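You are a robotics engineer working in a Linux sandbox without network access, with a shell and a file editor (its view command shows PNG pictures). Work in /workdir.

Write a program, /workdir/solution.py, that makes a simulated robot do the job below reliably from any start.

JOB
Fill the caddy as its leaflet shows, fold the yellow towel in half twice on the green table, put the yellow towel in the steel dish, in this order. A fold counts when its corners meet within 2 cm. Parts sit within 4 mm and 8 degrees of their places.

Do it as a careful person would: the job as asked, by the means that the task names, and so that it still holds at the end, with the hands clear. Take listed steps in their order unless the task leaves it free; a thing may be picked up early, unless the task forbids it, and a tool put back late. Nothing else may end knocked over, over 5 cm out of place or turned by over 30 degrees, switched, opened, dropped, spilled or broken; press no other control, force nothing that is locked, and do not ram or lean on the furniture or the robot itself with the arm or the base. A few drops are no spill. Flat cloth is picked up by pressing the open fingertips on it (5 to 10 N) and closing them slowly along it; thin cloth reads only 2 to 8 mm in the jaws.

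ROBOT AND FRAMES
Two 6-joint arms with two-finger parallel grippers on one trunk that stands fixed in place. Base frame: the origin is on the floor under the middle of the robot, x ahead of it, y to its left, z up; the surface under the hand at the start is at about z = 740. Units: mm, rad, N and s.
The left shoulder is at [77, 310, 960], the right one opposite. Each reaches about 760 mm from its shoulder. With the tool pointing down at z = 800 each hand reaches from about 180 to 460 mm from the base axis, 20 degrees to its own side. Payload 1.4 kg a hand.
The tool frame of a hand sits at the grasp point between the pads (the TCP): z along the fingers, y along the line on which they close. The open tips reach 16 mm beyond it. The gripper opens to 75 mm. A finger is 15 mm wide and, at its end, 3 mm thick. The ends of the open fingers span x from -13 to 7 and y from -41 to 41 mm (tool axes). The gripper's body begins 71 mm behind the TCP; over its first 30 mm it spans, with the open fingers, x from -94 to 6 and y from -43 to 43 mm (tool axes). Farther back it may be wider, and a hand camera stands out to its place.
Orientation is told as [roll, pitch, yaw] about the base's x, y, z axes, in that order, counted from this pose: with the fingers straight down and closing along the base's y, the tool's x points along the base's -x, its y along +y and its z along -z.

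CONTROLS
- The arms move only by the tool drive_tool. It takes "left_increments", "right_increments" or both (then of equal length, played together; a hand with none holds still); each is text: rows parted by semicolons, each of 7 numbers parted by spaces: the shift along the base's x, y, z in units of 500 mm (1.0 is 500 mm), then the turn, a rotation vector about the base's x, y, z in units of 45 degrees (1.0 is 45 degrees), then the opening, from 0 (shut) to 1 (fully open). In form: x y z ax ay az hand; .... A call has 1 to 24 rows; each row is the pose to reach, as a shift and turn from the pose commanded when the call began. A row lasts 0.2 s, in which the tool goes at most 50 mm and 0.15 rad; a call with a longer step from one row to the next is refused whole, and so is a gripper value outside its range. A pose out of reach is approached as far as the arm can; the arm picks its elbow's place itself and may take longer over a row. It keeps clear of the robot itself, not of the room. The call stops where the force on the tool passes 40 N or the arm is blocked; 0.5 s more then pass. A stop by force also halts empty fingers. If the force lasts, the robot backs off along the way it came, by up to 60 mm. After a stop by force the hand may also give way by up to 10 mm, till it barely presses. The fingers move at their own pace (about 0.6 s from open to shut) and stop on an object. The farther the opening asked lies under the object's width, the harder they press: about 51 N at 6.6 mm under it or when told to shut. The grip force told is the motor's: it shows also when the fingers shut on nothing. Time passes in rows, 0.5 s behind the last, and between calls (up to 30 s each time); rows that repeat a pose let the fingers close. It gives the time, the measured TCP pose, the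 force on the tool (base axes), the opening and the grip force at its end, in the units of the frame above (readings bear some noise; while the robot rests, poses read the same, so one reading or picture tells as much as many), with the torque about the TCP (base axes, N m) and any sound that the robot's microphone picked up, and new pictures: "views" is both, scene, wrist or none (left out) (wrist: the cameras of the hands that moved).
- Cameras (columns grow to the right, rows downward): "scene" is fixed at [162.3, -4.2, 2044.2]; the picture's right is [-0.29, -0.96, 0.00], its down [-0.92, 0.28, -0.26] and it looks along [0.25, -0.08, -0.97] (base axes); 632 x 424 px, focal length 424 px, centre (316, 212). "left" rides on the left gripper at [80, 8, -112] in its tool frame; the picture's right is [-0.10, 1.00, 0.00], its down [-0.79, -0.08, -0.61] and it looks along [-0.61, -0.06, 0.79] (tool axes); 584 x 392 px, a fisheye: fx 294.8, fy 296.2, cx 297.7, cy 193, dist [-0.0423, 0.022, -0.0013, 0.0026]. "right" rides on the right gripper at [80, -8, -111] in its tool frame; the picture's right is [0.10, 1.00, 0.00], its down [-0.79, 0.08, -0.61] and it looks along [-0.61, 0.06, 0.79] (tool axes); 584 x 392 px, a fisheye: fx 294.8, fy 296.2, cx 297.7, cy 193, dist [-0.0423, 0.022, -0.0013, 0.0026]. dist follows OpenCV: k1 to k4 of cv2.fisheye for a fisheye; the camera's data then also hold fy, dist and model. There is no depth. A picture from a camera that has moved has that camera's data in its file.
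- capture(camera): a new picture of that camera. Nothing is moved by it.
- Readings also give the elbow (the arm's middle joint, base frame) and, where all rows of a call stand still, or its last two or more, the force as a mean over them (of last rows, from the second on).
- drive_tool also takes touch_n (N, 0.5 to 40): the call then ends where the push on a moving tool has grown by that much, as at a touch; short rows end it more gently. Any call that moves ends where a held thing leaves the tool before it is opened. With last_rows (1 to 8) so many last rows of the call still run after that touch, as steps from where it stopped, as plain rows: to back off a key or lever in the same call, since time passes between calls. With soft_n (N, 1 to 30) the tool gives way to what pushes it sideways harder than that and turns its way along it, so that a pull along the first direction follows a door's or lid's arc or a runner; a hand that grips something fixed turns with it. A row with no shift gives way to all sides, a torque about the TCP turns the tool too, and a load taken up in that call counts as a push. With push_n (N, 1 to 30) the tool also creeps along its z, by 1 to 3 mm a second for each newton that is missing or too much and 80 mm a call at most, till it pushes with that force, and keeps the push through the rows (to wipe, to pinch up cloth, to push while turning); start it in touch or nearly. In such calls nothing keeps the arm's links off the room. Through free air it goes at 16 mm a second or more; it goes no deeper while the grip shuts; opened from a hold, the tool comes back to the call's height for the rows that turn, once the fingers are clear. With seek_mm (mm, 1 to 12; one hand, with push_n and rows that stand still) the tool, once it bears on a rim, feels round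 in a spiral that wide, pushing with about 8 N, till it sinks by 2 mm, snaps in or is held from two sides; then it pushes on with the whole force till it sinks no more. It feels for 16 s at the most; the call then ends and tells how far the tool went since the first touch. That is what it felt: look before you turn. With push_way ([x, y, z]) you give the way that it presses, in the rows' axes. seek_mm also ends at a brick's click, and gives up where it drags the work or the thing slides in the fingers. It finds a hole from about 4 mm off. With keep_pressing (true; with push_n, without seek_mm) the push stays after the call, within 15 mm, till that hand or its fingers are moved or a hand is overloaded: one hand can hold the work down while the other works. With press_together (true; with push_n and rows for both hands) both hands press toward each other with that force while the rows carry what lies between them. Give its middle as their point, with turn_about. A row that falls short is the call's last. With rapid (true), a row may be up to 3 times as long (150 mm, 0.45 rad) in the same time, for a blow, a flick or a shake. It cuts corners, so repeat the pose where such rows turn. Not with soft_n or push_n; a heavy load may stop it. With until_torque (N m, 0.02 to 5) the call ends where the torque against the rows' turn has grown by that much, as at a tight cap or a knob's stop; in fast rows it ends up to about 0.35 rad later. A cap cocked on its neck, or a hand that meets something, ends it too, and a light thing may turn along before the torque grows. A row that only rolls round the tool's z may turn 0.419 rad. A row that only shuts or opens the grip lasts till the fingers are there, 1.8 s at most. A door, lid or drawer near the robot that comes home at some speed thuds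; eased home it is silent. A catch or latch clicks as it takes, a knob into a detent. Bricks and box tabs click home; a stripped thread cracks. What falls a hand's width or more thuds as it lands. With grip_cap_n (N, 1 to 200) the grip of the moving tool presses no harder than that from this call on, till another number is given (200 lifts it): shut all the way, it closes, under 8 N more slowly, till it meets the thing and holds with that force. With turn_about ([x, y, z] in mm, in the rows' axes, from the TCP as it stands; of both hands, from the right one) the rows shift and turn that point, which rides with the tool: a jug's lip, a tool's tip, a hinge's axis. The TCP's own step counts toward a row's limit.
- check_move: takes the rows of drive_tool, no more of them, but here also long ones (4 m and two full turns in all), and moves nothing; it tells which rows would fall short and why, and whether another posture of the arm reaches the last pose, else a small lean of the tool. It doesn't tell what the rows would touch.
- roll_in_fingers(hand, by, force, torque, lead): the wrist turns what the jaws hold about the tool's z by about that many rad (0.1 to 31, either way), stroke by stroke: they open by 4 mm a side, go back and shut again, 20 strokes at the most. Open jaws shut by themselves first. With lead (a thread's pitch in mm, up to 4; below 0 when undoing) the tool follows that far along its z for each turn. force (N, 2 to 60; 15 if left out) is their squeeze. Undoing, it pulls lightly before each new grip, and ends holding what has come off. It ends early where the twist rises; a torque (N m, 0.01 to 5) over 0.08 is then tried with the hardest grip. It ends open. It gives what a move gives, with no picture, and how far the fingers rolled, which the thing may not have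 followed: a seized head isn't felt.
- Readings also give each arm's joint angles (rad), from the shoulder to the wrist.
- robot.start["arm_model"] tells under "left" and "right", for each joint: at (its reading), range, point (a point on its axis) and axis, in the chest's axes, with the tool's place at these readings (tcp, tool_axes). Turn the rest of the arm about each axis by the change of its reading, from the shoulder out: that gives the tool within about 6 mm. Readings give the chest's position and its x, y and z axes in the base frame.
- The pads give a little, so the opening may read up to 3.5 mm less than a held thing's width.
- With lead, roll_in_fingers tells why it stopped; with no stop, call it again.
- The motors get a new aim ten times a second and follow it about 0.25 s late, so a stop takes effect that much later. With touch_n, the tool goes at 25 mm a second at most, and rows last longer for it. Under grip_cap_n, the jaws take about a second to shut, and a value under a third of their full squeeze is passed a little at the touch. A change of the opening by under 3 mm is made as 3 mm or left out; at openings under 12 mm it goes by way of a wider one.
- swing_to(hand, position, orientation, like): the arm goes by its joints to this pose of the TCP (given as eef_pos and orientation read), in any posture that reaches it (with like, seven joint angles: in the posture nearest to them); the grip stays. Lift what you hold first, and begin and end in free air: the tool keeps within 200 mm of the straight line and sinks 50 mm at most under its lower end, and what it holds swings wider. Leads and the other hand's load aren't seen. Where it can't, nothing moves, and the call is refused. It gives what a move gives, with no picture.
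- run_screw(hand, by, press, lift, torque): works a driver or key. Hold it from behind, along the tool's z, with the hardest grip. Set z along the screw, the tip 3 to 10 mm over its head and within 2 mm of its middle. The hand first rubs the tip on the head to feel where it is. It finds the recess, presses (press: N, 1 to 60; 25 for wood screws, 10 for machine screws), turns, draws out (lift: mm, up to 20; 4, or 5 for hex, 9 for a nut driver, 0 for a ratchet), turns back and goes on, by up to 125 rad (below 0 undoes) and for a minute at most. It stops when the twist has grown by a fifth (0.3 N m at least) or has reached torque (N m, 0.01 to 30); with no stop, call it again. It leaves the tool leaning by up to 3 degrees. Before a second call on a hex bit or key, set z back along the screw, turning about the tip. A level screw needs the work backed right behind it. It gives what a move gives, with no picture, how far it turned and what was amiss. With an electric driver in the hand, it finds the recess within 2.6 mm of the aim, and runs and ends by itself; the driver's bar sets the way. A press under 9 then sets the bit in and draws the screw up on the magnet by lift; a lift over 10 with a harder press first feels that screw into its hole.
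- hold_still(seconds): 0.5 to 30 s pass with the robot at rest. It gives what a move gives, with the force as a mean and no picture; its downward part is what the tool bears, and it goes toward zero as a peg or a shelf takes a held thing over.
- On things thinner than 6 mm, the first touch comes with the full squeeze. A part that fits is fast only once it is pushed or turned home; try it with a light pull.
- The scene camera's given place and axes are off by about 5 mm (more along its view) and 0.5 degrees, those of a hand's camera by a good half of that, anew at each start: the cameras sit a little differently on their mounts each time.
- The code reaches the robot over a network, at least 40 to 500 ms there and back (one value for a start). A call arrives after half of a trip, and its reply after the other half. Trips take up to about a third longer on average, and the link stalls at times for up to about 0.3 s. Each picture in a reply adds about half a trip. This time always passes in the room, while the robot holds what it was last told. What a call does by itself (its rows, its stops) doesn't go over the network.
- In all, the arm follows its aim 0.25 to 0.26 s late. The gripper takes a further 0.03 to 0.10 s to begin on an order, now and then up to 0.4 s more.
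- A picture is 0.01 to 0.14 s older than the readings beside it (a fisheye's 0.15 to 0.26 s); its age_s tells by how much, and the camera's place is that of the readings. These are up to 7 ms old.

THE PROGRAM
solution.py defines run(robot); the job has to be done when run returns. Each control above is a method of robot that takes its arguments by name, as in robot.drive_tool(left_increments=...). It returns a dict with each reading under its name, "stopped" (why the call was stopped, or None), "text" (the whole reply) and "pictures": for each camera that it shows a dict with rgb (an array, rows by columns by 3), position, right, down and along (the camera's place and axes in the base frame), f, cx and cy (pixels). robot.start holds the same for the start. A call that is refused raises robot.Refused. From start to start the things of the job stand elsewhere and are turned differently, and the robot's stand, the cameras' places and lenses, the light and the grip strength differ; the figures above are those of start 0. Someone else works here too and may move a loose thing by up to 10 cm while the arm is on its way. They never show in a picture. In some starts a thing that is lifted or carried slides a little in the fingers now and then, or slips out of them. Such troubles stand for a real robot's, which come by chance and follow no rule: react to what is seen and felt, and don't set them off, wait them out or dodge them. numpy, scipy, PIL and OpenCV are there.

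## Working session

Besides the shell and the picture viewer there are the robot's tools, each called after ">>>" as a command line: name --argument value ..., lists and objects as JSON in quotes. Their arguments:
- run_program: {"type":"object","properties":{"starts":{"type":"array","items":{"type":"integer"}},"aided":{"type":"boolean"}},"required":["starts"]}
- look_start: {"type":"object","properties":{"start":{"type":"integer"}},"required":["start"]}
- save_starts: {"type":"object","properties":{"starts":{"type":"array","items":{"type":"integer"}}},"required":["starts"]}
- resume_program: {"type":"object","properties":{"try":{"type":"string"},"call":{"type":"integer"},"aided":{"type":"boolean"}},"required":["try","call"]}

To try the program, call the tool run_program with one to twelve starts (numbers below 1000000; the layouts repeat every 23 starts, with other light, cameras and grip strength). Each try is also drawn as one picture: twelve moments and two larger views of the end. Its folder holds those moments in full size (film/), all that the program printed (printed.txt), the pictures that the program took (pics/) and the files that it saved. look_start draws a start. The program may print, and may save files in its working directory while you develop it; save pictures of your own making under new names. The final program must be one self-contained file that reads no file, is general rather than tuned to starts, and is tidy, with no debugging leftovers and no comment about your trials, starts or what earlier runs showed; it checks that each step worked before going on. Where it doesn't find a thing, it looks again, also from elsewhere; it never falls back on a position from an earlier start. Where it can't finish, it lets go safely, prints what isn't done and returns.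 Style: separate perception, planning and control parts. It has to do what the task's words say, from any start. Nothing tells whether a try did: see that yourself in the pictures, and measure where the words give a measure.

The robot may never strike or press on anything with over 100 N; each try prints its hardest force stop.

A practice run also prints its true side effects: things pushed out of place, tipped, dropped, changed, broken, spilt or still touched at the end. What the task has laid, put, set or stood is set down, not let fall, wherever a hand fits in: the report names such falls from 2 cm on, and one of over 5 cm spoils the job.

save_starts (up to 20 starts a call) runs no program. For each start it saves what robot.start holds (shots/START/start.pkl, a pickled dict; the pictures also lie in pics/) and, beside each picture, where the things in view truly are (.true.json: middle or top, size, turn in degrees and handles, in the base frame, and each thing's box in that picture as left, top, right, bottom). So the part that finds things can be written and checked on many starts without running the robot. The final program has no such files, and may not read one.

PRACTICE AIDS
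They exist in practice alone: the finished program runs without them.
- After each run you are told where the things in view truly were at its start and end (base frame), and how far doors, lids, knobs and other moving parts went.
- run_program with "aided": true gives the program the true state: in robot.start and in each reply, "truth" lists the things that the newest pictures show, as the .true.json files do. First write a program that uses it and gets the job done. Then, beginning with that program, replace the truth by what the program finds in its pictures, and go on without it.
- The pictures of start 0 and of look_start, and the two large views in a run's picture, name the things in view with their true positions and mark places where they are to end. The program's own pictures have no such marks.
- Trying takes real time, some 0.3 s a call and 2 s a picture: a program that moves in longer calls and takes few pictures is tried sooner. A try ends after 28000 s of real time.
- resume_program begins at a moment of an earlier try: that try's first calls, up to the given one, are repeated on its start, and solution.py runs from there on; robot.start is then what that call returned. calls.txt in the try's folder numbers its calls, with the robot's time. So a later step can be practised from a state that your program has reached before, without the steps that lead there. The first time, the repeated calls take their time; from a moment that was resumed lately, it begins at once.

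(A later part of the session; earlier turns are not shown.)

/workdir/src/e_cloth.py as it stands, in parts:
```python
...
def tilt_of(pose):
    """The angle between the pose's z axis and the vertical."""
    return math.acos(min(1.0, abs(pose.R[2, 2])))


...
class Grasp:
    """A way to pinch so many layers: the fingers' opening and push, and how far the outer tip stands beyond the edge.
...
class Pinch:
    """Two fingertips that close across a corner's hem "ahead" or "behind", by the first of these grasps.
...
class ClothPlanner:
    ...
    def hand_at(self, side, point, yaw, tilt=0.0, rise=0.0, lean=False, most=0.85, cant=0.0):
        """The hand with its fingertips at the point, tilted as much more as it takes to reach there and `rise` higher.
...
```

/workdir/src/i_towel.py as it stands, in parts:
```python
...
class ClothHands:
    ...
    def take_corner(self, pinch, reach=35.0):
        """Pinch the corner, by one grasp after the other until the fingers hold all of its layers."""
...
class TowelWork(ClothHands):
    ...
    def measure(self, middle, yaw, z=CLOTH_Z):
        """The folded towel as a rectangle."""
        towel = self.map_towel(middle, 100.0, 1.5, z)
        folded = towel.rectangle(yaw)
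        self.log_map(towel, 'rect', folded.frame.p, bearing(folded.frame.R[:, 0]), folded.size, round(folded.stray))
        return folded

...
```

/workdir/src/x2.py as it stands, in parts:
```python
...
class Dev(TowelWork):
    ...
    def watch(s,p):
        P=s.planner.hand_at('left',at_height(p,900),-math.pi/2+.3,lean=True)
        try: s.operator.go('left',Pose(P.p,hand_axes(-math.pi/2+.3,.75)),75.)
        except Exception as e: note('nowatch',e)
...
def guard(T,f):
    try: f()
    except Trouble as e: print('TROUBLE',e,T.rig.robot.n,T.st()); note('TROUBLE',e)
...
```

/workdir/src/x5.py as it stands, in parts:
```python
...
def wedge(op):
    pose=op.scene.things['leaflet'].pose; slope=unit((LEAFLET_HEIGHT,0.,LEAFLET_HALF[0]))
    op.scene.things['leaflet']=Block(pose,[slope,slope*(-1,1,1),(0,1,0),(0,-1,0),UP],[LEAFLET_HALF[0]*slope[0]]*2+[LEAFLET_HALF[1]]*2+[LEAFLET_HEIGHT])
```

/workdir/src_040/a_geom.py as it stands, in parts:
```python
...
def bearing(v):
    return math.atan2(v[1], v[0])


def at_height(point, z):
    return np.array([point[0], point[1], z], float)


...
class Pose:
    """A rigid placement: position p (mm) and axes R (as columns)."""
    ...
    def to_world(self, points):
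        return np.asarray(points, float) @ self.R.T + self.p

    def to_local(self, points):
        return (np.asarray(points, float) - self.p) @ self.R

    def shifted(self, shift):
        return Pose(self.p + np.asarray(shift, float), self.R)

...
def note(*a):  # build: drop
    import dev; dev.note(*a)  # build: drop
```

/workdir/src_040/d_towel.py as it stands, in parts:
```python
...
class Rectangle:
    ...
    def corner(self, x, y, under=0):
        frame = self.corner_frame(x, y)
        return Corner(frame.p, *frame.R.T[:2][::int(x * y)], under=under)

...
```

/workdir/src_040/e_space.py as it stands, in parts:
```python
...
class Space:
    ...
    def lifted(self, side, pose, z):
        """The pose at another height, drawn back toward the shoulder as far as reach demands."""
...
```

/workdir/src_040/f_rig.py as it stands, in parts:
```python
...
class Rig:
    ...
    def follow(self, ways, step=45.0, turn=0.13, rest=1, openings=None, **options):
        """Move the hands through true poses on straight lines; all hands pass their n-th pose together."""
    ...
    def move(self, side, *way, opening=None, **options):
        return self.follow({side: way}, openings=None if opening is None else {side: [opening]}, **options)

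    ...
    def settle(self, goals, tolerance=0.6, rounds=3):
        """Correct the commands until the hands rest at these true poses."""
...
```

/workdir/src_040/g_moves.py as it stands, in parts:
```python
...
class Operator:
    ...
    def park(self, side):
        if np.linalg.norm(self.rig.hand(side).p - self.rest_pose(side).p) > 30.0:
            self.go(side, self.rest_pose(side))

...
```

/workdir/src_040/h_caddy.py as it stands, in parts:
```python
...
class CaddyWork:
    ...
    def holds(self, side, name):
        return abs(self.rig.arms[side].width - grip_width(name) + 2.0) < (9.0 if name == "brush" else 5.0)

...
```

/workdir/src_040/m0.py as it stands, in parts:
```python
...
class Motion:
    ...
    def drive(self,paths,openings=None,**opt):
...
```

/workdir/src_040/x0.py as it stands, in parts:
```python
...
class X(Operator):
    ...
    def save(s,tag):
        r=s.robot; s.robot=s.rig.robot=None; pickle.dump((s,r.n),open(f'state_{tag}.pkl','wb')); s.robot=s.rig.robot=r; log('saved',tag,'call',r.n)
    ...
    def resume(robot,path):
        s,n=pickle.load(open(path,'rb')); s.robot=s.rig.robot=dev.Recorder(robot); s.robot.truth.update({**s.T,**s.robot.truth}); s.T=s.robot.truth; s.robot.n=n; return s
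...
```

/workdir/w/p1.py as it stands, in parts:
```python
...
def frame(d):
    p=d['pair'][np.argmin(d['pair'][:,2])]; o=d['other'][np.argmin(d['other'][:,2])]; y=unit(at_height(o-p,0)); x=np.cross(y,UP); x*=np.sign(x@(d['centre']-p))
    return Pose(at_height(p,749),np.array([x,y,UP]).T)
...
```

```bash
cd /workdir; cat src/f_rig.py src/g_moves.py; cat src/x0.py src/x1.py src/x2.py src/x3.py src/x4.py
```

```text
from e_cloth import *  # build: drop

# ======================================================================================
# Control: the arms, moved in true poses
# ======================================================================================
MOST_ROWS = 24
JOINT_STIFFNESS = 1000.0 * np.array([80.0, 80.0, 80.0, 10.0, 10.0, 10.0])


class Arm:
    """One arm's latest readings and the pose that it was last told to take."""

    def __init__(self, side, start):
        self.side = side
        self.kinematics = Kinematics(start["arm_model"][side], np.array(start["chest position"], float))
        self.take(start)
        self.aim, self.opening = self.read, FULL_OPENING
        self.aim_is_exact = True
        self.nominal_mount = self.read.inverse() @ Camera(start["pictures"][side]).pose

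    def take(self, reply):
        def reading(name):
            return np.array(reply[f"{self.side}_{name}"], float)

        turn = Rotation.from_euler("xyz", reading("orientation")).as_matrix()
        self.read = Pose(reading("eef_pos"), turn @ FINGERS_DOWN)
        self.q = reading("joint angles")[list(Kinematics.MOVING)]
        self.force = reading("mean force" if f"{self.side}_mean force" in reply else "wrist_force")
        self.width = float(reading("grip_width"))

    def give(self, pose, force, point):
        """How far the command must lie beyond `pose` for the hand to exert `force` at `point`."""
        q = self.kinematics.inverse(pose)[0]
        tool, points, axes = self.kinematics.chain(q)
        torques = np.cross(axes, point - points) @ force
        return tool.twist_to(self.kinematics.forward(q + torques / JOINT_STIFFNESS))


class Rig:
    """Drives the robot: turns true poses into rows, follows the commands and takes pictures."""

    def __init__(self, robot):
        self.robot = robot
        self.arms = {side: Arm(side, robot.start) for side in SIDES}
        self.kinematics = {side: arm.kinematics for side, arm in self.arms.items()}
        self.calibration = Calibration(self.kinematics)
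        self.reply, self.at_rest = robot.start, True
        for side, arm in self.arms.items():
            view = View(side, robot.start["pictures"][side], arm.read, arm.q, arm.width)
            self.calibration.mounts[side] = measure_mount([view], arm.nominal_mount)

    def hand(self, side):
        """Where the hand truly is."""
        return self.calibration.true_tool(side, self.arms[side].read, self.arms[side].q)

    def drive(self, paths, openings=None, **options):
        """Play commanded poses (and openings in mm) row by row; tells whether all rows ran."""
        openings = openings or {}
        count = max(len(rows) for rows in (*paths.values(), *openings.values()))
        for first in range(0, count, MOST_ROWS):
            arguments = {}
            for side in {*paths, *openings}:
                arm = self.arms[side]
                path, widths = paths.get(side, [arm.aim]), openings.get(side, [arm.opening])
                rows = []
                for k in range(first, min(count, first + MOST_ROWS)):
                    pose, width = path[min(k, len(path) - 1)], widths[min(k, len(widths) - 1)]
                    twist = arm.aim.twist_to(pose)
                    numbers = [*twist[:3] / 500, *twist[3:] / (math.pi / 4), np.clip(width / FULL_OPENING, 0, 1)]
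                    rows.append(" ".join(f"{number:.5f}" for number in numbers))
                arguments[f"{side}_increments"] = "; ".join(rows)
                arm.aim, arm.opening = pose, width
            self.take(self.robot.drive_tool(views="none", **arguments, **options))
            if self.reply["stopped"] is not None or "out of reach" in self.reply["text"]:
                for side in {*paths, *openings}:
                    self.arms[side].aim, self.arms[side].aim_is_exact = self.arms[side].read, False
                return False
        return True

    def renew_aim(self, side):
        """In free air, give the arm its aim anew if a call that ended early has left that in doubt."""
        arm = self.arms[side]
        if arm.aim_is_exact:
            return
        angles = Rotation.from_matrix(arm.aim.R @ FINGERS_DOWN.T).as_euler("xyz")
        note('renew', side, arm.aim.twist_to(arm.read) * [1, 1, 1, 57, 57, 57])
        try:
            self.take(self.robot.swing_to(hand=side, position=arm.aim.p.tolist(), orientation=angles.tolist(),
                                          like=[float(angle) for angle in self.reply[f"{side}_joint angles"]]))
        except self.robot.Refused as refusal:
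            note('refused', refusal)
            return
        note('renewed', side, arm.aim.twist_to(arm.read) * [1, 1, 1, 57, 57, 57], self.reply['stopped'])
        arm.aim_is_exact = self.reply["stopped"] is None

    def take(self, reply):
        self.reply, self.at_rest = reply, False
        for arm in self.arms.values():
            arm.take(reply)

    def follow(self, ways, step=45.0, turn=0.13, rest=1, openings=None, **options):
        """Move the hands through true poses on straight lines; all hands pass their n-th pose together."""
        paths = {side: [] for side in ways}
        for k in range(max(len(way) for way in ways.values())):
            legs = {}
            for side, way in ways.items():
                start = paths[side][-1] if paths[side] else self.arms[side].aim
                legs[side] = (start, self.calibration.reading_for(side, way[min(k, len(way) - 1)]))
            count = max(len(straight(start, end, step, turn)) for start, end in legs.values())
            for side, (start, end) in legs.items():
                paths[side] += [start.toward(end, (n + 1) / count) for n in range(count)]
        return self.drive({side: path + path[-1:] * rest for side, path in paths.items()}, openings, **options)

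    def move(self, side, *way, opening=None, **options):
        return self.follow({side: way}, openings=None if opening is None else {side: [opening]}, **options)

    def play(self, side, poses, openings=None):
        """Move the hand through true poses, one a row."""
        path = [self.calibration.reading_for(side, pose) for pose in poses]
        return self.drive({side: straight(self.arms[side].aim, path[0]) + path[1:]}, openings and {side: openings})

    def nudge(self, twists, step=20.0, rest=1, **options):
        """Shift the commands by these twists, whatever they were."""
        paths = {side: straight(self.arms[side].aim, self.arms[side].aim.nudged(twist), step, 0.1)
                 for side, twist in twists.items()}
        return self.drive({side: path + path[-1:] * rest for side, path in paths.items()}, **options)

    def settle(self, goals, tolerance=0.6, rounds=3):
        """Correct the commands until the hands rest at these true poses."""
        for _ in range(rounds):
            misses = {side: self.hand(side).twist_to(goal) for side, goal in goals.items()}
            misses = {side: miss for side, miss in misses.items()
                      if max(np.linalg.norm(miss[:3]), 60 * np.linalg.norm(miss[3:])) > tolerance}
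            if not misses or not self.nudge(misses):
                break

    def grip(self, openings, rows=4, **options):
        """Bring the fingers to these openings (mm) evenly over so many rows."""
        ramps = {side: list(np.linspace(self.arms[side].opening, width, rows + 1)[1:])
                 for side, width in openings.items()}
        return self.drive({}, ramps, **options)

    def picture(self, side):
        """A new view from the resting hand, placed by the arm's model."""
        if not self.at_rest:
            self.take(self.robot.hold_still(seconds=0.5))
            self.at_rest = True
        arm = self.arms[side]
        picture = self.robot.capture(camera=side)["pictures"][side]
        read = Camera(picture).pose @ arm.nominal_mount.inverse()
        view = View(side, picture, read, arm.kinematics.inverse(read)[0], arm.width)
        view.mask_hand(self.calibration.mounts[side])
        self.calibration.place(view)
        return view
from f_rig import *  # build: drop

# Hand poses (x, y, z, yaw, tilt) from which the cameras together see all of the table that the arms reach.
STATIONS = {"left": [(280, 230, 960, -0.15, -0.05), (400, 130, 1000, -0.35, 0.15), (450, 170, 1010, -0.15, 0.45),
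                     (460, 400, 1010, 0.1, 0.35), (330, 450, 970, 0.3, 0.05)],
            "right": [(280, -570, 970, -0.6, 0.05), (400, -520, 1010, -0.3, 0.3), (460, -300, 1010, 0.0, 0.45),
                      (410, -130, 1000, 0.2, 0.2), (260, -110, 960, 0.6, 0.0)]}
STATION_SHIFTS = ((0.0, 0.0, 0.0), (-25.0, 45.0, 25.0), (-10.0, -45.0, -15.0))


class Trouble(Exception):
    """A step did not go as planned; whoever asked for it may look again and retry."""


class Load:
    """A part in a hand, at `grip` in the tool frame."""

    def __init__(self, name, grip):
        self.name, self.shape, self.grip = name, SHAPES[name], grip

    def balls(self):
        balls = self.shape.balls()
        return np.column_stack([self.grip.to_world(balls[:, :3]), balls[:, 3]])

    def solid(self, hand):
        return Solid(self.shape, hand @ self.grip)


class Operator:
    """Planned moves and looks, shared by the steps of the job."""

    def __init__(self, robot):
        self.rig = Rig(robot)
        self.calibration = self.rig.calibration
        self.scene = Scene(self.calibration)
        self.space = Space(self.scene)
        self.loads = {side: None for side in SIDES}
        self.surveys = 0

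    def note_arms(self):
        for side in SIDES:
            self.space.note_arm(side, self.rig.hand(side), self.rig.arms[side].opening)

    def go(self, side, goal, opening=None, ignore=(), lift=0.0, again=True):
        """Take the hand to a true pose through free air, after lifting it straight up by `lift`."""
        self.note_arms()
        width, load = max(self.rig.arms[side].width, opening or 0.0), self.loads[side]
        start = self.rig.hand(side).shifted(lift * UP)
        way = self.space.route(side, start, goal, width, load and load.balls(), ignore)
        if way is None:
            raise Trouble(f"the {side} hand has no free way")
        first = straight(self.rig.hand(side), start, 20.0) + [start] if lift else []
        if not self.rig.move(side, *first, *way, opening=opening, step=49.5, turn=0.148):
            note('cut', self.rig.reply['text'][:260])
            if again and self.rig.reply["stopped"] is None:
                return self.go(side, goal, opening, ignore, again=False)
            raise Trouble(f"the {side} hand was stopped on its way")
        if goal.p[2] > TABLE_Z + 150.0:
            self.rig.renew_aim(side)
        self.rig.settle({side: goal}, 9.0, 1)
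        if np.linalg.norm(self.rig.hand(side).p - goal.p) > 15.0:
            raise Trouble(f"the {side} hand has not arrived")

    def rise(self, side, height):
        """Lift the hand by up to this much, as straight as its reach allows."""
        hand = self.rig.hand(side)
        for rise in np.arange(height, 0.0, -10.0):
            goal = self.space.lifted(side, hand, hand.p[2] + rise)
            if goal is not None and np.linalg.norm((goal.p - hand.p)[:2]) < 0.4 * rise:
                self.rig.move(side, goal, step=20.0)
                return

    def rest_pose(self, side):
        sign = 1.0 if side == "left" else -1.0
        return Pose((260.0, sign * 520.0, 960.0), hand_axes(sign * 0.8, 0.1))

    def park(self, side):
        if np.linalg.norm(self.rig.hand(side).p - self.rest_pose(side).p) > 30.0:
            self.go(side, self.rest_pose(side))

    def look(self, side, expect_caddy=False):
        """A view from the hand, placed exactly; the scene learns from it."""
        view = self.rig.picture(side)
        held = [load.solid(self.rig.hand(hand)) for hand, load in self.loads.items() if load]
        view.shows_caddy = self.scene.align(view, held)
        if view.shows_caddy is False and expect_caddy:
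            view.shows_caddy = self.scene.find_caddy([view], held)
        self.scene.check_parts(view, held)
        return view

    def view(self, side, points, heights, avoid=(), expect_caddy=False):
        """Move the open hand to where its camera shows the points, and look."""
        self.note_arms()
        pose = self.space.viewpoint(side, np.atleast_2d(points), heights, self.rig.hand(side), avoid)
        if pose is None:
            raise Trouble(f"the {side} hand has no place to look from")
        self.go(side, pose, None if self.loads[side] else FULL_OPENING)
        return self.look(side, expect_caddy)

    def survey(self):
        """Look over the whole table with both hands, from other places each time, and find everything anew."""
        views, shift = [], STATION_SHIFTS[self.surveys % len(STATION_SHIFTS)]
        self.surveys += 1
        for side in SIDES if self.scene.things else ():
            self.park(side)
        for stations in zip(*STATIONS.values()):
            goals = {side: Pose(np.add(station[:3], shift), hand_axes(*station[3:]))
                     for side, station in zip(STATIONS, stations)}
            ways = {side: self.space.sweep(side, self.rig.hand(side), goal) for side, goal in goals.items()}
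            self.rig.follow(ways, 49.5, 0.148, rest=2, openings={side: [FULL_OPENING] for side in SIDES})
            views += [self.rig.picture(side) for side in SIDES]
        self.scene.take_in(views, [load.name for load in self.loads.values() if load])
"""dev-only: aided experiment helpers"""
from g_moves import *
import dev, pickle, time
np.set_printoptions(precision=1,suppress=True,linewidth=170)
def log(*a):
    with open('dbg.txt','a') as f: print(*a,file=f)
class X(Operator):
    def __init__(s,robot):
        s.robot=dev.Recorder(robot); super().__init__(s.robot); s.cal=s.calibration; s.T=s.robot.truth; s.K=s.rig.kinematics
    def save(s,tag):
        r=s.robot; s.robot=s.rig.robot=None; pickle.dump((s,r.n),open(f'state_{tag}.pkl','wb')); s.robot=s.rig.robot=r; log('saved',tag,'call',r.n)
    @staticmethod
    def resume(robot,path):
        s,n=pickle.load(open(path,'rb')); s.robot=s.rig.robot=dev.Recorder(robot); s.robot.truth.update({**s.T,**s.robot.truth}); s.T=s.robot.truth; s.robot.n=n; return s
    def tow(s,tag=''):
        t=s.T['yellow towel']; c=np.array(t['own_corners']); log(s.robot.n,tag,'corners',c.astype(int).tolist(),'open',t['lies_open'],'top',t['top_z'],'' if t['call']==s.robot.n else 'OLD'); return c
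    def reach(s,side,p,yaw=None,tilt=0.0,rise=0,lean=True):
        """tips at p; tilt radial (lean ok) or about closing axis"""
        az=s.K[side].azimuth(p); yaw=az if yaw is None else yaw
        for t in np.arange(tilt,1.3,0.05):
            R=rot(-t*heading(az+math.pi/2))@hand_axes(yaw) if lean else hand_axes(yaw,t*np.sign(math.cos(yaw-az)))
            P=tip_pose(p,R)
            if s.space.reaches(side,P) and s.space.reaches(side,P.shifted((0,0,rise))): return P
    def go(s,side,goal,opening=None,**o):
< truncated lines 291-322 >
...s.tow(tag); C=M.corners(); log(' views',k+1,'area',M.area,'found',[(q.point[:2].round().tolist(),round(q.flaw,1),round(float(np.linalg.norm(c-q.point,axis=1).min()))) for q in C[:5]])
        s.top(M,tag,C); return M,c
    def near(s,M,c):
        q=min(M.corners(),key=lambda q:np.linalg.norm(q.point-c))
        if np.linalg.norm(q.point-c)>30: log('corner not found',c); d=unit(at_height(M.middle-c,0)); return Corner(at_height(c,743),rot_z(-.785)@d,rot_z(.785)@d,9,0)
        return q
    def pinch(s,poses,opening=40,force=6,rows=6,lift=25,shot=False):
        rig=s.rig
        for k,P in poses.items(): s.go(k,P.shifted((0,0,45)),opening)
        s.both({k:[P.shifted((0,0,8))] for k,P in poses.items()},step=25); rig.settle({k:P.shifted((0,0,8)) for k,P in poses.items()},1.0,2)
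        up={k:rig.arms[k].aim for k in poses}; f0={k:rig.arms[k].force for k in poses}
        rig.nudge({k:np.array([0,0,-8,0,0,0])+rig.arms[k].give(P,-force*UP,P.to_world((0,0,16))) for k,P in poses.items()},step=10,rest=2)
        for k,P in poses.items(): log(s.robot.n,k,'press dev',P.twist_to(rig.hand(k))[:3],'f',rig.arms[k].force-f0[k],'tilt',round(math.degrees(math.acos(min(1,-P.R[2,2])))))
        if shot:
            for k in poses: rig.picture(k)
        if not rig.grip({k:0 for k in poses},rows): log('cut',rig.reply['stopped'][:70]); rig.grip({k:0 for k in poses},2)
        rig.drive({k:straight(rig.arms[k].aim,up[k].shifted((0,0,lift-8)),12,.1)+[up[k].shifted((0,0,lift-8))] for k in poses})
        for k in poses:
            log(s.robot.n,k,'width',rig.arms[k].width)
            if shot: rig.picture(k)
        return {k:rig.arms[k].width>1.0 for k in poses}
    def release(s,sides,opening=40,lift=60):
        s.rig.grip({k:opening for k in sides},3); s.rig.follow({k:[s.space.lifted(k,s.rig.hand(k),s.rig.hand(k).p[2]+lift)] for k in sides},step=25)
    def take(s,side,q,along,sign=1,across=None,side_in=16,**o):
        """ridge along edge `along` of corner q"""
        for op in (40,52,64):
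            n=unit(np.cross(UP,along)); n=n*np.sign(n@q.inward); oth=q.ahead if abs(q.ahead@along)<.7 else q.behind
            pt=q.point+side_in*along+oth*(op/2+5)/max(oth@n,.6)
            P=s.reach(side,at_height(pt,741),bearing(sign*along),rise=45,lean=False)
            if s.pinch({side:P},op,**o)[side]: return P,op
        log('TAKE FAILED'); return P,op
    def options(s,side,q,end,inward_end):
        out=[]
        for along in (q.ahead,q.behind):
            for sign in (1,-1):
                pt=at_height(q.point+28*q.inward,741); P=s.reach(side,pt,bearing(sign*along),rise=45,lean=False)
                if P is None or s.space.clearance(side,P,40,ignore=('arm',))<3: continue
                for off in (0,.3,-.3,.6,-.6,.9,-.9):
                    yaw=bearing(sign*along)+wrap(inward_end+off-bearing(q.inward)); Q=s.reach(side,at_height(end,742),yaw,rise=30)
                    if Q is not None: out.append((abs(off)+2*math.acos(min(1,-P.R[2,2]))+abs(Q.R[2,1])*2+.2*(sign<0),along,sign,Q))
        return min(out,key=lambda o:o[0])
    def carry(s,side,q,end,inward_end,up=15):
        cost,along,sign,Q=s.options(side,q,end,inward_end); log('carry cost',cost)
        s.take(side,q,along,sign)
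        s.both({side:s.space.sweep(side,s.rig.hand(side),Q.shifted((0,0,up)))},step=25)
        s.rig.move(side,Q.shifted((0,0,5)),step=15); s.release([side])
"""dev-only: aided experiment helpers (2)"""
from h_caddy import *
import dev, pickle, time, os, types
np.set_printoptions(precision=1,suppress=True,linewidth=170)
def ticket(path='/workdir/w/ticket'):
    k=0
    while True:
        try: os.close(os.open(f'{path}_{k}',os.O_CREAT|os.O_EXCL)); return k
        except FileExistsError: k+=1
def fresh(robot,run,call):
    """an Operator for a resumed try without a pickled state"""
    L=dev.load(f'/workdir/runs/{run}/log.pkl'); robot=dev.Recorder(robot); robot.n=call
    op=Operator(types.SimpleNamespace(start=L[0][3])); rig=op.rig; rig.robot=robot
    for n,name,kw,r in L[1:call+1]:
        if name!='drive_tool': continue
        rig.take(r)
        for s in SIDES:
            if f'{s}_increments' in kw:
                row=np.array(kw[f'{s}_increments'].split(';')[-1].split(),float); a=rig.arms[s]
                a.aim=a.read if (r['stopped'] or 'out of reach' in r['text']) else a.aim.nudged(np.r_[row[:3]*500,row[3:6]*math.pi/4]); a.opening=row[6]*75
    for l in L[:call+1]:
        for t in l[3].get('truth',[]) or []: robot.truth[t['name']]=dict(t,call=l[0])
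    return op
def save(op,tag,*more):
    r=op.rig.robot; op.rig.robot=None; pickle.dump((op,r.n,r.truth,*more),open(f'state_{tag}.pkl','wb')); op.rig.robot=r; note('saved',tag)
def resume(robot,path):
    op,n,truth,*more=pickle.load(open(path,'rb')); r=op.rig.robot=dev.Recorder(robot); r.truth.update({**truth,**r.truth}); r.n=n; return (op,*more)
def tow(op,tag=''):
    r=op.rig.robot; t=r.truth['yellow towel']; c=np.array(t['own_corners'])
    note(tag,'corners',c.astype(int).tolist(),'open',t['lies_open'],'top',t['top_z'],'' if t['call']==r.n else 'OLD',{k:v for k,v in t.items() if k not in('name','centre','corners','top_z','own_corners','lies_open','box','call')} or ''); return c
def reach(op,side,p,yaw=None,tilt=0.0,rise=0,lean=False):
    az=op.space.kinematics[side].azimuth(p); yaw=az if yaw is None else yaw
    for t in np.arange(tilt,1.3,0.05):
        R=rot(-t*heading(az+math.pi/2))@hand_axes(yaw) if lean else hand_axes(yaw,t*np.sign(math.cos(yaw-az)))
        P=tip_pose(p,R)
        if op.space.reaches(side,P) and op.space.reaches(side,P.shifted((0,0,rise))): return P
def pinch(op,poses,opening=40,force=6,rows=6,lift=25,shot=()):
    rig=op.rig
    for k,P in poses.items(): op.go(k,P.shifted((0,0,45)),opening,ignore=('towel',))
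    rig.follow({k:[P.shifted((0,0,8))] for k,P in poses.items()},step=25); rig.settle({k:P.shifted((0,0,8)) for k,P in poses.items()},1.0,2)
    up={k:rig.arms[k].aim for k in poses}; f0={k:rig.arms[k].force for k in poses}
    rig.nudge({k:np.array([0,0,-8,0,0,0])+rig.arms[k].give(P,-force*UP,P.to_world((0,0,16))) for k,P in poses.items()},step=10,rest=2)
    for k,P in poses.items(): note(k,'press dev',P.twist_to(rig.hand(k))[:3],'f',rig.arms[k].force-f0[k],'tilt',round(math.degrees(math.acos(min(1,-P.R[2,2])))))
    for k in shot: rig.picture(k)
    if not rig.grip({k:0 for k in poses},rows): note('cut',rig.reply['stopped'][:70]); rig.grip({k:0 for k in poses},2)
    rig.drive({k:straight(rig.arms[k].aim,up[k].shifted((0,0,lift-8)),12,.1)+[up[k].shifted((0,0,lift-8))] for k in poses})
    for k in poses: note(k,'width',rig.arms[k].width)
    for k in shot: rig.picture(k)
    return {k:rig.arms[k].width>1.0 for k in poses}
def release(op,sides,opening=40,lift=60):
    op.rig.grip({k:opening for k in sides},3); op.rig.follow({k:[op.space.lifted(k,op.rig.hand(k),op.rig.hand(k).p[2]+lift)] for k in sides},step=25)
"""dev-only: towel experiments"""
from i_towel import *
from x1 import ticket,save,resume,tow
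import dev,pickle,os,traceback
def top(op,M,tag):
    c=np.array(op.rig.robot.truth['yellow towel']['own_corners']); n=op.rig.robot.n
    im=np.nan_to_num(M.rgb).clip(0,255).astype(np.uint8)[::-1,::-1,::-1].copy(); px=lambda q:(int(M.grid.shape[1]-1-M.grid.cells(q)[1]),int(M.grid.shape[0]-1-M.grid.cells(q)[0]))
    for i,q in enumerate(c): cv2.circle(im,px(q),1,(0,0,255),-1); cv2.putText(im,str(i),(px(q)[0]+(-12,4,4,-12)[i],px(q)[1]+(12,-3,12,-3)[i]),0,.35,(0,0,255),1)
    for q in M.corners()[:5] if tag!='rect' else (): cv2.putText(im,'%.1f'%q.flaw,(px(q.point-30*q.inward)[0]-10,px(q.point-30*q.inward)[1]+4),0,.4,(255,255,255),1)
    o=px(M.middle) if M.area else (130,130); o=np.clip(o,130,M.grid.shape[0]-130); cv2.imwrite(f'top_{n:03d}_{tag}.png',im[o[1]-130:o[1]+130,o[0]-130:o[0]+130]); pickle.dump((M.grid,M.rgb,M.quality,M.bare,c),open(f'map_{n:03d}.pkl','wb'))
def stack(c,yaw=0.):
    """corner offsets in a frame of this yaw, lowest first"""
    c=np.array(c); i=lambda v:str(np.round(v).astype(int).tolist()).replace(' ',''); R=rot_z(-yaw)
    if distance.pdist(c[:,:2]).max()<120:
        k=np.argsort(c[:,2]); c=c[k]; return 'four '+''.join(map(str,k))+i(c[0])+' '+' '.join(i(R@(q-c[0])) for q in c[1:])+' max %.0f'%distance.pdist(c[:,:2]).max()
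    out=[]
    for pair in sorted(((0,1),(2,3)),key=lambda p:-(R@c[p[0]])[1]):
        a,b=sorted(c[list(pair)],key=lambda q:q[2]); out.append(i(a)+i(R@(b-a)))
    return 'pairs '+' '.join(out)
class Dev(TowelWork):
    yaw=0.; film=False
    def corners(s): return s.rig.robot.truth['yellow towel']['own_corners']
    def st(s): return stack(s.corners(),s.yaw)
    def log(s,tag,shoot=True):
        if shoot:
            for k in SIDES: s.rig.picture(k)
        t=s.rig.robot.truth['yellow towel']
        note(tag,s.st(),'' if t['call']==s.rig.robot.n else 'OLD','tips',*[s.rig.hand(k).to_world(19*UP).round() for k in s.holds])
    def log_map(s,M,tag,*more):
        top(s.operator,M,tag); note(tag,s.st() if tag=='rect' else np.array(s.corners()).astype(int)[:,:2].tolist(),*more)
    def lift(s,site): s.yaw=bearing(site.R[:,0]); super().lift(site)
    def watch(s,p):
        P=s.planner.hand_at('left',at_height(p,900),-math.pi/2+.3,lean=True)
        try: s.operator.go('left',Pose(P.p,hand_axes(-math.pi/2+.3,.75)),75.)
        except Exception as e: note('nowatch',e)
def first(T,rounds=8):
    op=T.operator
    for k in range(rounds):
        try:
            M=T.map_towel(T.scene.things['towel'].middle); T.log_map(M,'hems',[(h.left.point[:2],h.right.point[:2],round(h.flaw,1),h.flat) for h in M.hems(T.left_at)])
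            line=T.spread(M) and T.fold_once()
            if line:
                F=T.measure(line.to_world((96,0,0)),T.yaw); print('f1',op.rig.robot.n,T.st()); save(op,'f1',F); return F
        except Trouble as e: print('TROUBLE',e,op.rig.robot.n); note('TROUBLE',e); T.let_go()
    raise Trouble('no fold')
def refold(T,F):
    T.take_top(F); line=T.fold_once(); F=T.measure(line.to_world((96,0,0)),T.yaw); print('f1',T.rig.robot.n,T.st()); save(T.operator,'f1r',F); return F
def second(T,F):
    T.film=True
    T.yaw=bearing(F.frame.R[:,0])-math.pi/2; T.take_side(F); T.log('both'); line=T.fold_again()
    F=T.measure(line.to_world((-70,0,0)),T.yaw); print('f2',T.rig.robot.n,T.st()); save(T.operator,'f2',F); return F
def third(T,F,*how):
    T.yaw=bearing(F.frame.R[:,0]); T.stow(F,*how); T.yaw=-math.pi/2; F=T.measure(T.scene.things['dish'].pose.p,T.yaw,750.); print('dish',how,T.st())
def guard(T,f):
    try: f()
    except Trouble as e: print('TROUBLE',e,T.rig.robot.n,T.st()); note('TROUBLE',e)
def main(robot,*how):
    robot=dev.Recorder(robot); op=Operator(robot); op.survey(); work=CaddyWork(op); note('lost',op.scene.lost,'V',how)
    ok=work.fill(); print('filled',ok,robot.n)
    if not ok: return
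    T=Dev(op); y=T.planner.caddy_berth()
    if y>op.calibration.caddy.p[1]: print('slid',work.slide_to(y))
    save(op,'caddy'); guard(T,lambda:third(T,second(T,first(T)),*how))
from x2 import *
def setup(robot):
    op,F,_=resume(robot,'/workdir/runs/022_start54/state_f1b.pkl'); T=Dev(op); op.park('left')
    c=F.corner(-1,-1,1); T.take_corner(FIRST_FOLD.pinch('right',c).anew(c,[Grasp(1,38.,-8.,3.),*FROM_TOP]),50.)
    c=F.corner(-1,1,1); T.take_corner(FIRST_FOLD.pinch('left',c).anew(c,[Grasp(1,36.,-10.,1.),Grasp(1,36.,-10.,2.),*FROM_TOP]),50.)
    site=T.planner.site(FIRST_FOLD); T.lift(FIRST_FOLD,site); T.hang(FIRST_FOLD,site,False); T.lay_out(site); T.scene.things['towel'].middle=site.to_world((170,0,0))
    return T,site
"""dev-only: fold 2 by the middle"""
from x2 import *
def lay_poses(T,end,beta,cant,stations,base=0.):
    return [tip_pose(end+s*heading(beta)+(h+base)*UP,hand_axes(beta-math.pi/2,0,cant*k)) for s,h,k in stations]
def ease_out(T,pose,beta,cant,side='right'):
    rig=T.rig; T.holds.pop(side); y=pose.R[:,1]*np.sign(pose.R[:,1]@(heading(beta)+UP)); back=-heading(beta)
    if cant>.2:
        ws=[12,18,24,30,36,40,40,40]; bs=[0,0,0,3,10,22,38,55]
        rig.play(side,[pose.shifted(max(w-22,0)/2*y+b*back) for w,b in zip(ws,bs)],ws)
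    else: rig.grip({side:40},4)
    T.log('out'); h=rig.hand(side); rig.move(side,h.shifted(-50*h.R[:,2]+30*UP),step=25)
def middle(T,F,cant=.9,xp=-10.,opening=64.,force=13.,off=0.,beta=.9,end=(370,-170,740)):
    op,rig,C=T.operator,T.rig,T.planner; op.park('left'); T.yaw=bearing(F.frame.R[:,0]); T.log('start',False)
    pose=C.hand_at('right',at_height(F.frame.to_world((xp,off,0)),TABLE_Z+7),T.yaw,0.,45.)
    T.hover('right',pose,opening); pose=op.look('right').slack@pose
    for k in range(3):
        if T.gather('right',pose,Hold(opening,0.),force,6.): break
        opening,force=min(opening+6,75),force+4; rig.grip({'right':opening},3)
    else: raise Trouble('no hold')
    T.log('pinched'); end=np.array(end,float)
    way=lay_poses(T,end,beta,cant,[(180,150,1),(165,110,1),(110,70,1),(55,35,1),(0,14,1)])
    note('reach',[T.space.reaches('right',p,.1) for p in way])
    h=rig.hand('right'); high=T.space.lifted('right',h,way[0].p[2]+5); rig.move('right',high,step=20,rest=2); T.log('lifted')
    rig.move('right',*T.space.sweep('right',high,way[0]),step=25,turn=.1,rest=3); T.yaw=beta; T.log('over')
    rig.move('right',*way[1:3],step=14); T.log('half'); rig.move('right',*way[3:],step=14); rig.settle({'right':way[-1]},1.5,1); T.log('laid')
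    ease_out(T,way[-1],beta,cant)
    F=T.measure(end+55*heading(beta),beta); print('f2',rig.robot.n,T.st()); save(op,'f2',F); return F
def scoop(T,F,cant,w,first,last,still,force=5.,y=0.):
    op,rig=T.operator,T.rig; beta=bearing(F.frame.R[:,0]); T.yaw=beta
    axes=hand_axes(beta-math.pi/2,0,cant); up=math.cos(cant)*heading(beta)+math.sin(cant)*UP
    pose=tip_pose(at_height(F.frame.to_world((-F.size[0]/2+first,y,0)),TABLE_Z)+(w/2+2.5)*up,axes)
    T.hover('right',pose,w); pose=op.look('right').slack@pose
    T.press({'right':pose},force); T.log('down')
    if last>first: rig.nudge({'right':np.r_[(last-first)*heading(beta),0,0,0]},step=6); T.log('in')
    a=rig.arms['right']; sh=np.linspace(0,1,9)[1:]
    move=-w/2*up*np.array([-still,-still,1.])
    if not rig.drive({'right':[a.aim.shifted(k*move) for k in sh]},{'right':list(w*(1-sh))}): rig.grip({'right':0},2)
    T.holds['right']=Hold(w,0); note('scoop',cant,w,first,last,still,'width',a.width); T.log('shut')
def relay(T,beta,end,cant=.9):
    rig=T.rig; end=np.array(end,float)
    way=lay_poses(T,end,beta,cant,[(180,150,1),(165,110,1),(110,70,1),(55,35,1),(0,14,1)])
    h=rig.hand('right'); mid=h.toward(way[0],.3); mid=Pose(at_height(mid.p,h.p[2]+75),mid.R)
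    rig.move('right',mid,way[0],step=20,rest=3); T.yaw=beta; T.log('over'); note('width',rig.arms['right'].width)
    rig.move('right',*way[1:],step=14); rig.settle({'right':way[-1]},1.5,1); T.log('laid',False)
    ease_out(T,way[-1],beta,cant)
    F=T.measure(end+55*heading(beta),beta); T.yaw=bearing(F.frame.R[:,0]); note('==',T.st()); print('relay',rig.robot.n,T.st()); return F
```

```bash
cd /workdir; cat src/d_towel.py; cat w/sub.py | head -20
```

```text
from c_things import *  # build: drop

# ======================================================================================
# Perception: the towel
# ======================================================================================
CLOTH_Z = TABLE_Z + 3.0
TOWEL_WIDTH, TOWEL_LENGTH = 278.0, 385.0
LAYER = 6.0
FLAT_FLAW = 1.4


def fit_line(points):
    """A point on the best straight line through the points, its direction and their scatter about it."""
    middle = points.mean(axis=0)
    values, vectors = np.linalg.eigh((points - middle).T @ (points - middle) / len(points))
    direction = vectors[:, -1] * (np.sign(vectors[:, -1] @ (points[-1] - points[0])) or 1.0)
    return middle, direction, math.sqrt(max(values[-2], 0.0))


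def crossing(first, second):
    """Where two level lines (point, direction) meet."""
    (p, u), (q, v) = first[:2], second[:2]
    return p + u * np.cross(q - p, v)[2] / (np.cross(u, v)[2] + 1e-9)


class Corner:
    """A corner of the outline; `ahead` leaves it anticlockwise along the outline and `behind` clockwise.

    With `under`, it is the corner of the uppermost layer, which lies on so many others.
    """

    def __init__(self, point, ahead, behind, flaw=0.0, index=0, under=0):
        self.point, self.ahead, self.behind, self.flaw, self.index, self.under = point, ahead, behind, flaw, index, under
        self.inward = unit(ahead + behind)

    def placed(self, pose):
        return Corner(pose.to_world(self.point), pose.R @ self.ahead, pose.R @ self.behind, self.flaw, self.index, self.under)

    def uppermost(self, view, under):
        """The corner of the uppermost layer here, as the view shows it."""
        frame = Pose(self.point, rot_z(bearing(self.inward) - math.pi / 4))
        ends = layer_ends(view, frame, self.point[2] + LAYER * under, True)
        return Corner(self.point if ends is None else frame.to_world(ends), *frame.R.T[:2], under=under)


class Hem:
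    """A short side of the towel that lies free between two corners, named as seen from outside the cloth.

    `flat` names the ends that lie flat; at the other one, if there is one, the cloth is bunched.
    """

    def __init__(self, left, right, flat=()):
        self.left, self.right, self.flat = left, right, list(flat)
        self.span, self.along = np.linalg.norm(right.point - left.point), unit(right.point - left.point)
        self.flaw = left.flaw + right.flaw + max(TOWEL_WIDTH - 10.0 - self.span, 0.0) / 25.0


class TowelMap:
    """The towel's outline on the table, put together from views."""

    STEP = 2.0

    def __init__(self, middle, half=450.0, cell=2.0, z=CLOTH_Z):
        self.grid, self.z = Grid(np.asarray(middle)[:2] - half, np.asarray(middle)[:2] + half, cell), z
        self.points = self.grid.points(z)
        self.rgb = np.full(self.points.shape, np.nan, np.float32)
        self.quality = np.zeros(self.grid.shape)
        self.bare = np.zeros(self.grid.shape, bool)
        self.mask = self.bare.copy()
        self.outline = np.zeros((0, 3))
        self.eyes = []

    def add(self, view, hidden=None):
        rgb = view.colours(self.points)
        sight = view.camera.pose.p - self.points
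        length = np.linalg.norm(sight, axis=-1)
        quality = np.where(np.isfinite(rgb[..., 0]), (sight[..., 2] / length) ** 3 * 300.0 / (length + 300.0), 0.0)
        if hidden is not None:
            quality[hidden(view.camera.pose.p, self.points)] = 0.0
        better = quality > self.quality
        self.rgb[better], self.quality[better] = rgb[better], quality[better]
        self.bare |= ndimage.binary_erosion(is_table(rgb) & (quality > 0.1))
        self.eyes.append(view.camera.pose.p)
        self._trace()

    def _trace(self):
        mask = ndimage.binary_closing(is_towel(self.rgb) & ~self.bare, iterations=2)
        labels, count = ndimage.label(ndimage.binary_opening(mask))
        sizes = np.bincount(labels.ravel())[1:] * self.grid.cell ** 2
        if count == 0 or sizes.max() < 1500.0:
            self.mask, self.outline = np.zeros_like(mask), np.zeros((0, 3))
            return
        self.mask = ndimage.binary_fill_holes(ndimage.binary_dilation(labels == sizes.argmax() + 1) & mask)
        fine = cv2.resize(cv2.GaussianBlur(self.mask.astype(np.float32), (0, 0), 0.7), None, fx=2, fy=2)
        contours = cv2.findContours((fine > 0.42).astype(np.uint8), cv2.RETR_EXTERNAL, cv2.CHAIN_APPROX_NONE)[0]
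        points = self.grid.place(max(contours, key=len)[:, 0, ::-1] / 2.0 - 0.25, self.z)
        points = ndimage.gaussian_filter1d(points, 1.0, axis=0, mode="wrap")
        points = points[::-1] if np.cross(points, np.roll(points, -1, axis=0))[:, 2].sum() < 0 else points
        run = np.concatenate([[0.0], np.cumsum(np.linalg.norm(np.diff(points, axis=0), axis=1))])
        self.outline = np.stack([np.interp(np.arange(0.0, run[-1], self.STEP), run, axis) for axis in points.T], 1)

    @property
    def area(self):
        return self.mask.sum() * self.grid.cell ** 2

    @property
    def middle(self):
        return self.points[self.mask].mean(axis=0)

    def doubtful(self, least=0.2):
        """Points of the outline next to which the table has not been seen well."""
        near = ndimage.minimum_filter(self.quality, 7)
        return self.outline[self.grid.lookup(near, self.outline) < least]

    def stretch(self, index, first, last):
        """The outline from `first` to `last` mm onward from the point with this index."""
        steps = np.arange(round(first / self.STEP), round(last / self.STEP), 1 if last > first else -1)
        return self.outline[(index + steps) % len(self.outline)]

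    def corners(self):
        """The outline's convex corners, those most like a flat, free corner of the cloth first."""
        if len(self.outline) < 60:
            return []
        ahead, behind = (np.roll(self.outline, k, axis=0) - self.outline for k in (-10, 10))
        angles = np.arctan2(np.cross(ahead, behind)[:, 2], np.sum(ahead * behind, axis=1)) % (2 * math.pi)
        peaks = (angles == ndimage.minimum_filter1d(angles, 17, mode="wrap")) & (angles < 2.5)
        shade = np.nan_to_num(self.rgb[..., 0])
        seen = ndimage.minimum_filter(self.quality, 5) > 0.05
        corners = []
        for index in np.flatnonzero(peaks):
            lines = [fit_line(self.stretch(index, sign * 6.0, sign * 46.0)) for sign in (1.0, -1.0)]
            point, angle = crossing(*lines), math.acos(np.clip(lines[0][1] @ lines[1][1], -1.0, 1.0))
            blunt = np.linalg.norm(self.stretch(index, -10.0, 10.0) - point, axis=1).min()
            point = point if blunt < 8.0 else self.outline[index]
            patch = point + np.array([a * lines[0][1] + b * lines[1][1]
                                      for a in range(7, 46, 4) for b in range(7, 46, 4) if a + b < 62])
            tones = self.grid.lookup(shade, patch)
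            flaw = ((angle - math.pi / 2) / 0.3) ** 2 + (max(blunt - 2.0, 0.0) / 3.0) ** 2
            flaw += (lines[0][2] ** 2 + lines[1][2] ** 2) / 1.2 ** 2 + (tones.std() / (tones.mean() + 1) / 0.1) ** 2
            if self.grid.lookup(seen, self.stretch(index, -20.0, 20.0)).min() > 0.5:
                corners.append(Corner(point, lines[0][1], lines[1][1], math.sqrt(flaw), index))
        return sorted(corners, key=lambda corner: corner.flaw)

    def tips(self):
        """The corners by how likely they are the cloth's own: in a heap, those stand out farthest."""
        return sorted(self.corners(), key=lambda corner: corner.flaw - min(np.linalg.norm(corner.point - self.middle), 165.0) / 10.0)

    def corner_near(self, point, reach=30.0):
        near = [corner for corner in self.corners() if np.linalg.norm((corner.point - point)[:2]) < reach]
        return near[0] if near else None

    def hem_end(self, held, hem):
        """The corner whose hem, "ahead" or "behind", runs straight to a hand that holds its other end; or None."""
        for corner in self.corners():
            toward = at_height(held - corner.point, 0.0)
            if corner.flaw < 3.5 and 185.0 < np.linalg.norm(toward) < TOWEL_WIDTH + 8.0 and getattr(corner, hem) @ unit(toward) > 0.85:
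                return corner
        return None

    def straight_run(self, corner, sign):
        """How far the outline runs on from the corner, ahead (1) or behind (-1), without a bend."""
        points = self.stretch(corner.index, 0.0, sign * 420.0)
        chords = line_of_sight(points[0], points[10:])[0]
        turned = np.sum(chords[:-12] * line_of_sight(points[10:-12], points[22:])[0], axis=1) < 0.87
        return self.STEP * (14 + np.argmax([*turned, True]))

    def hems(self, left_at=None):
        """The stretches of the outline that are short sides of the towel, the flattest first.

        `left_at` tells where a corner has just been left, which may be too bunched to show as one.
        """
        hems, shade = [], np.nan_to_num(self.rgb[..., 0])
        for left, right in itertools.permutations([corner for corner in self.corners() if corner.flaw < 5.0], 2):
            hem, run = Hem(left, right), self.STEP * ((right.index - left.index) % len(self.outline))
            if not -55.0 < hem.span - TOWEL_WIDTH < 12.0 or run > 1.1 * hem.span:
                continue
            edge, inward = self.stretch(left.index, 16.0, run - 16.0), np.cross(UP, hem.along)
            border = self.grid.lookup(shade, edge[:, None] + np.outer((8.0, 14.0, 20.0, 26.0), inward))
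            for end, strip, along in (("left", border[:-35], left.ahead), ("right", border[35:], -right.behind)):
                if getattr(hem, end).flaw < FLAT_FLAW and along @ hem.along > 0.92 and strip.std() < 0.08 * strip.mean():
                    hem.flat.append(end)
            if hem.flat and np.abs((edge - left.point) @ inward).max() < 20.0:
                hems.append(hem)
        for end, along in (("left", "ahead"), ("right", "behind")) if left_at is not None and not hems else ():
            corner = self.hem_end(left_at, along)
            if corner is not None and corner.flaw < FLAT_FLAW:
                bunch = Corner(corner.point + (TOWEL_WIDTH - 20.0) * unit(left_at - corner.point), UP, UP, 4.0)
                hems.append(Hem(corner, bunch, [end]) if end == "left" else Hem(bunch, corner, [end]))
        return sorted(hems, key=lambda hem: (-len(hem.flat), hem.flaw))

    def rectangle(self, yaw=0.0):
        """The rectangle that fits the outline's sides, with its x axis near this yaw."""
        turn = math.radians(cv2.minAreaRect(self.outline[:, :2].astype(np.float32))[2])
        frame = Pose(self.middle, rot_z(yaw + wrap(4 * (turn - yaw)) / 4))
        for _ in range(2):
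            local = frame.to_local(self.outline)[:, :2]
            scaled = (local - (local.max(axis=0) + local.min(axis=0)) / 2) / np.ptp(local, axis=0)
            sides = [(sign * scaled[:, axis] > 0.25) & (np.abs(scaled[:, 1 - axis]) < 0.4)
                     for axis in (0, 1) for sign in (-1, 1)]
            slopes = [np.polyfit(local[side, 1 - k // 2], local[side, k // 2], 1)[0] for k, side in enumerate(sides)]
            low, high = np.reshape([np.median(local[side, k // 2]) for k, side in enumerate(sides)], (2, 2)).T
            frame = frame @ Pose((*(low + high) / 2, 0.0), rot_z(np.mean(slopes * np.array([-1, -1, 1, 1]))))
        return Rectangle(frame, high - low, np.abs(np.max(np.abs(frame.to_local(self.outline)[:, :2]) - (high - low) / 2, axis=1)))


class Rectangle:
    """The folded towel's frame and size, and how far its outline strays from that."""

    def __init__(self, frame, size, strays=0.0):
        self.frame, self.size, self.stray = frame, size, float(np.quantile(strays, 0.95))

    def corner_frame(self, x, y):
        """The frame at a corner (x and y are 1 or -1) whose axes run inward along the sides."""
        return self.frame @ Pose((x * self.size[0] / 2, y * self.size[1] / 2, 0.0), np.diag([-x, -y, 1.0]))

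    def corner(self, x, y, under=0):
        frame = self.corner_frame(x, y)
        return Corner(frame.p, *frame.R.T[:2][::int(x * y)], under=under)

    def corners(self):
        return [self.corner(x, y) for x, y in ((-1, 1), (-1, -1), (1, -1), (1, 1))]

    def fits(self, length, width):
        return self.stray < 14.0 and all(-12.0 < excess < 24.0 for excess in self.size - (length, width))


def layer_ends(view, corner, z, uppermost):
    """Where the uppermost layer, or else the cloth as a whole, ends at this corner frame; None if that is not seen.

    Lines are followed outward from within the cloth: a layer's edge shows as a sudden fall in brightness.
    """
    run, depths = np.arange(65.0, -30.0, -0.5), np.array([15.0, 15.0, 0.0])
    for axis, spread in ((0, 30.0), (1, 30.0), (0, 14.0), (1, 14.0)):
        lines = depths[1 - axis] + np.linspace(4.0, 4.0 + spread, 12)
        rgb = view.colours(at_height(corner.p, z) + lines[:, None, None] * corner.R[:, 1 - axis]
                           + run[:, None] * corner.R[:, axis])
        shade = ndimage.gaussian_filter(np.log(rgb[..., 0] + rgb[..., 1] + 10.0), 0.7)
        ends = (rgb[..., 0] < 1.35 * rgb[..., 2])[:, 3:-2] | uppermost & (shade[:, :-5] - shade[:, 5:] > 0.13)
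        if ends.any(axis=1).mean() < 0.7:
            return None
        depths[axis] = np.median(run[ends.argmax(axis=1)][ends.any(axis=1)]) - (2.0 if uppermost else 1.0)
    return depths


class Heap(Thing):
    """The towel as something to keep clear of: a mound over its outline."""

    def __init__(self, towel):
        self.grid, self.middle = towel.grid, towel.middle
        self.gaps = towel.grid.cell * (ndimage.distance_transform_edt(~towel.mask)
                                       - ndimage.distance_transform_edt(towel.mask))

    def distance(self, points):
        gaps, heights = self.grid.lookup(self.gaps, points, 200.0), np.asarray(points)[..., 2] - TABLE_Z
        return np.maximum(np.maximum(gaps + 8.0, heights - 55.0), 0.7 * (gaps + heights))

    def hides(self, eye, points):
        rays = line_of_sight(eye, points)[0]
        return np.any([self.distance(points - back * rays) < -3.0 for back in (10.0, 25.0, 40.0)], axis=0)
def sub(p,*pairs):
    p='/workdir/src/'+p; s=open(p).read()
    for a,b in zip(pairs[::2],pairs[1::2]):
        assert s.count(a)==1,(p,a,s.count(a)); s=s.replace(a,b)
    open(p,'w').write(s)
```

```bash
cd /workdir; cat > src/x9.py <<'EOF'
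"""dev-only: one-hand page turn from left to right"""
from x8 import *
ARC1=[(232,75,0.),(175,130,.05),(115,122,.45),(68,85,.8)]
def back_out(T,side,away,cant):
    rig=T.rig; T.holds.pop(side); up=-math.cos(cant)*away+math.sin(cant)*UP; ws=[12,18,24,30,36,40,40,40]; bs=[0,0,0,3,10,22,38,55]
    rig.drive({side:[rig.arms[side].aim.shifted(max(w-22,0)/2*up+b*away+.25*b*UP) for w,b in zip(ws,bs)]},{side:ws})
    rig.follow({side:[T.space.lifted(side,rig.hand(side),rig.hand(side).p[2]+70)]},step=25)
def page1(T,F,d,arc=ARC1,stub=20.,last=(20.,.9),over=0.):
    op,rig,C=T.operator,T.rig,T.planner; op.park('left'); T.yaw=yaw=bearing(F.frame.R[:,0]); T.log('start',False)
    T.take_corner(Pinch('right',F.corner(-1,1),'behind',[Grasp(2,g.opening,g.out,g.force,d) for g in BY_EDGE[2]],1.,0.,0.,CLOTH_Z+3.))
    T.watch(np.array([400.,130.,0])); T.log('held')
    base=Pose(at_height(F.corner(-1,-1).point,TABLE_Z),F.frame.R); x=base.to_local(rig.hand('right').to_world(19*UP)); note('tip',x)
    def hand(s,h,c): return C.hand_at('right',base.to_world((d,s,h)),yaw,cant=c)
    way=[hand(*a) for a in arc]; note('tilts',[p and round(tilt_of(p),2) for p in way])
    rig.move('right',*way[:2],step=16); T.log('top'); rig.move('right',*way[2:],step=16); T.log('near')
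    end=hand(stub,*last); rig.move('right',hand(stub+20-over,45,last[1]),end,step=14); rig.settle({'right':end},1.5,1); T.log('laid')
    back_out(T,'right',-base.R[:,1],last[1]); T.log('out')
    F=T.measure(base.to_world((100,70,0)),yaw); print('f2',rig.robot.n,T.st()); note('==',T.st()); save(op,'f2',F); return F
EOF
cat > solution.py <<'EOF'
import sys; sys.path.insert(0,'/workdir/src')
from x9 import *
def run(robot):
    op,F,_=resume(robot,'/workdir/runs/022_start54/state_f1b.pkl'); T=Dev(op); wedge(op)
    guard(T,lambda:page1(T,F,80.))
EOF
```

```text
(no output)
```

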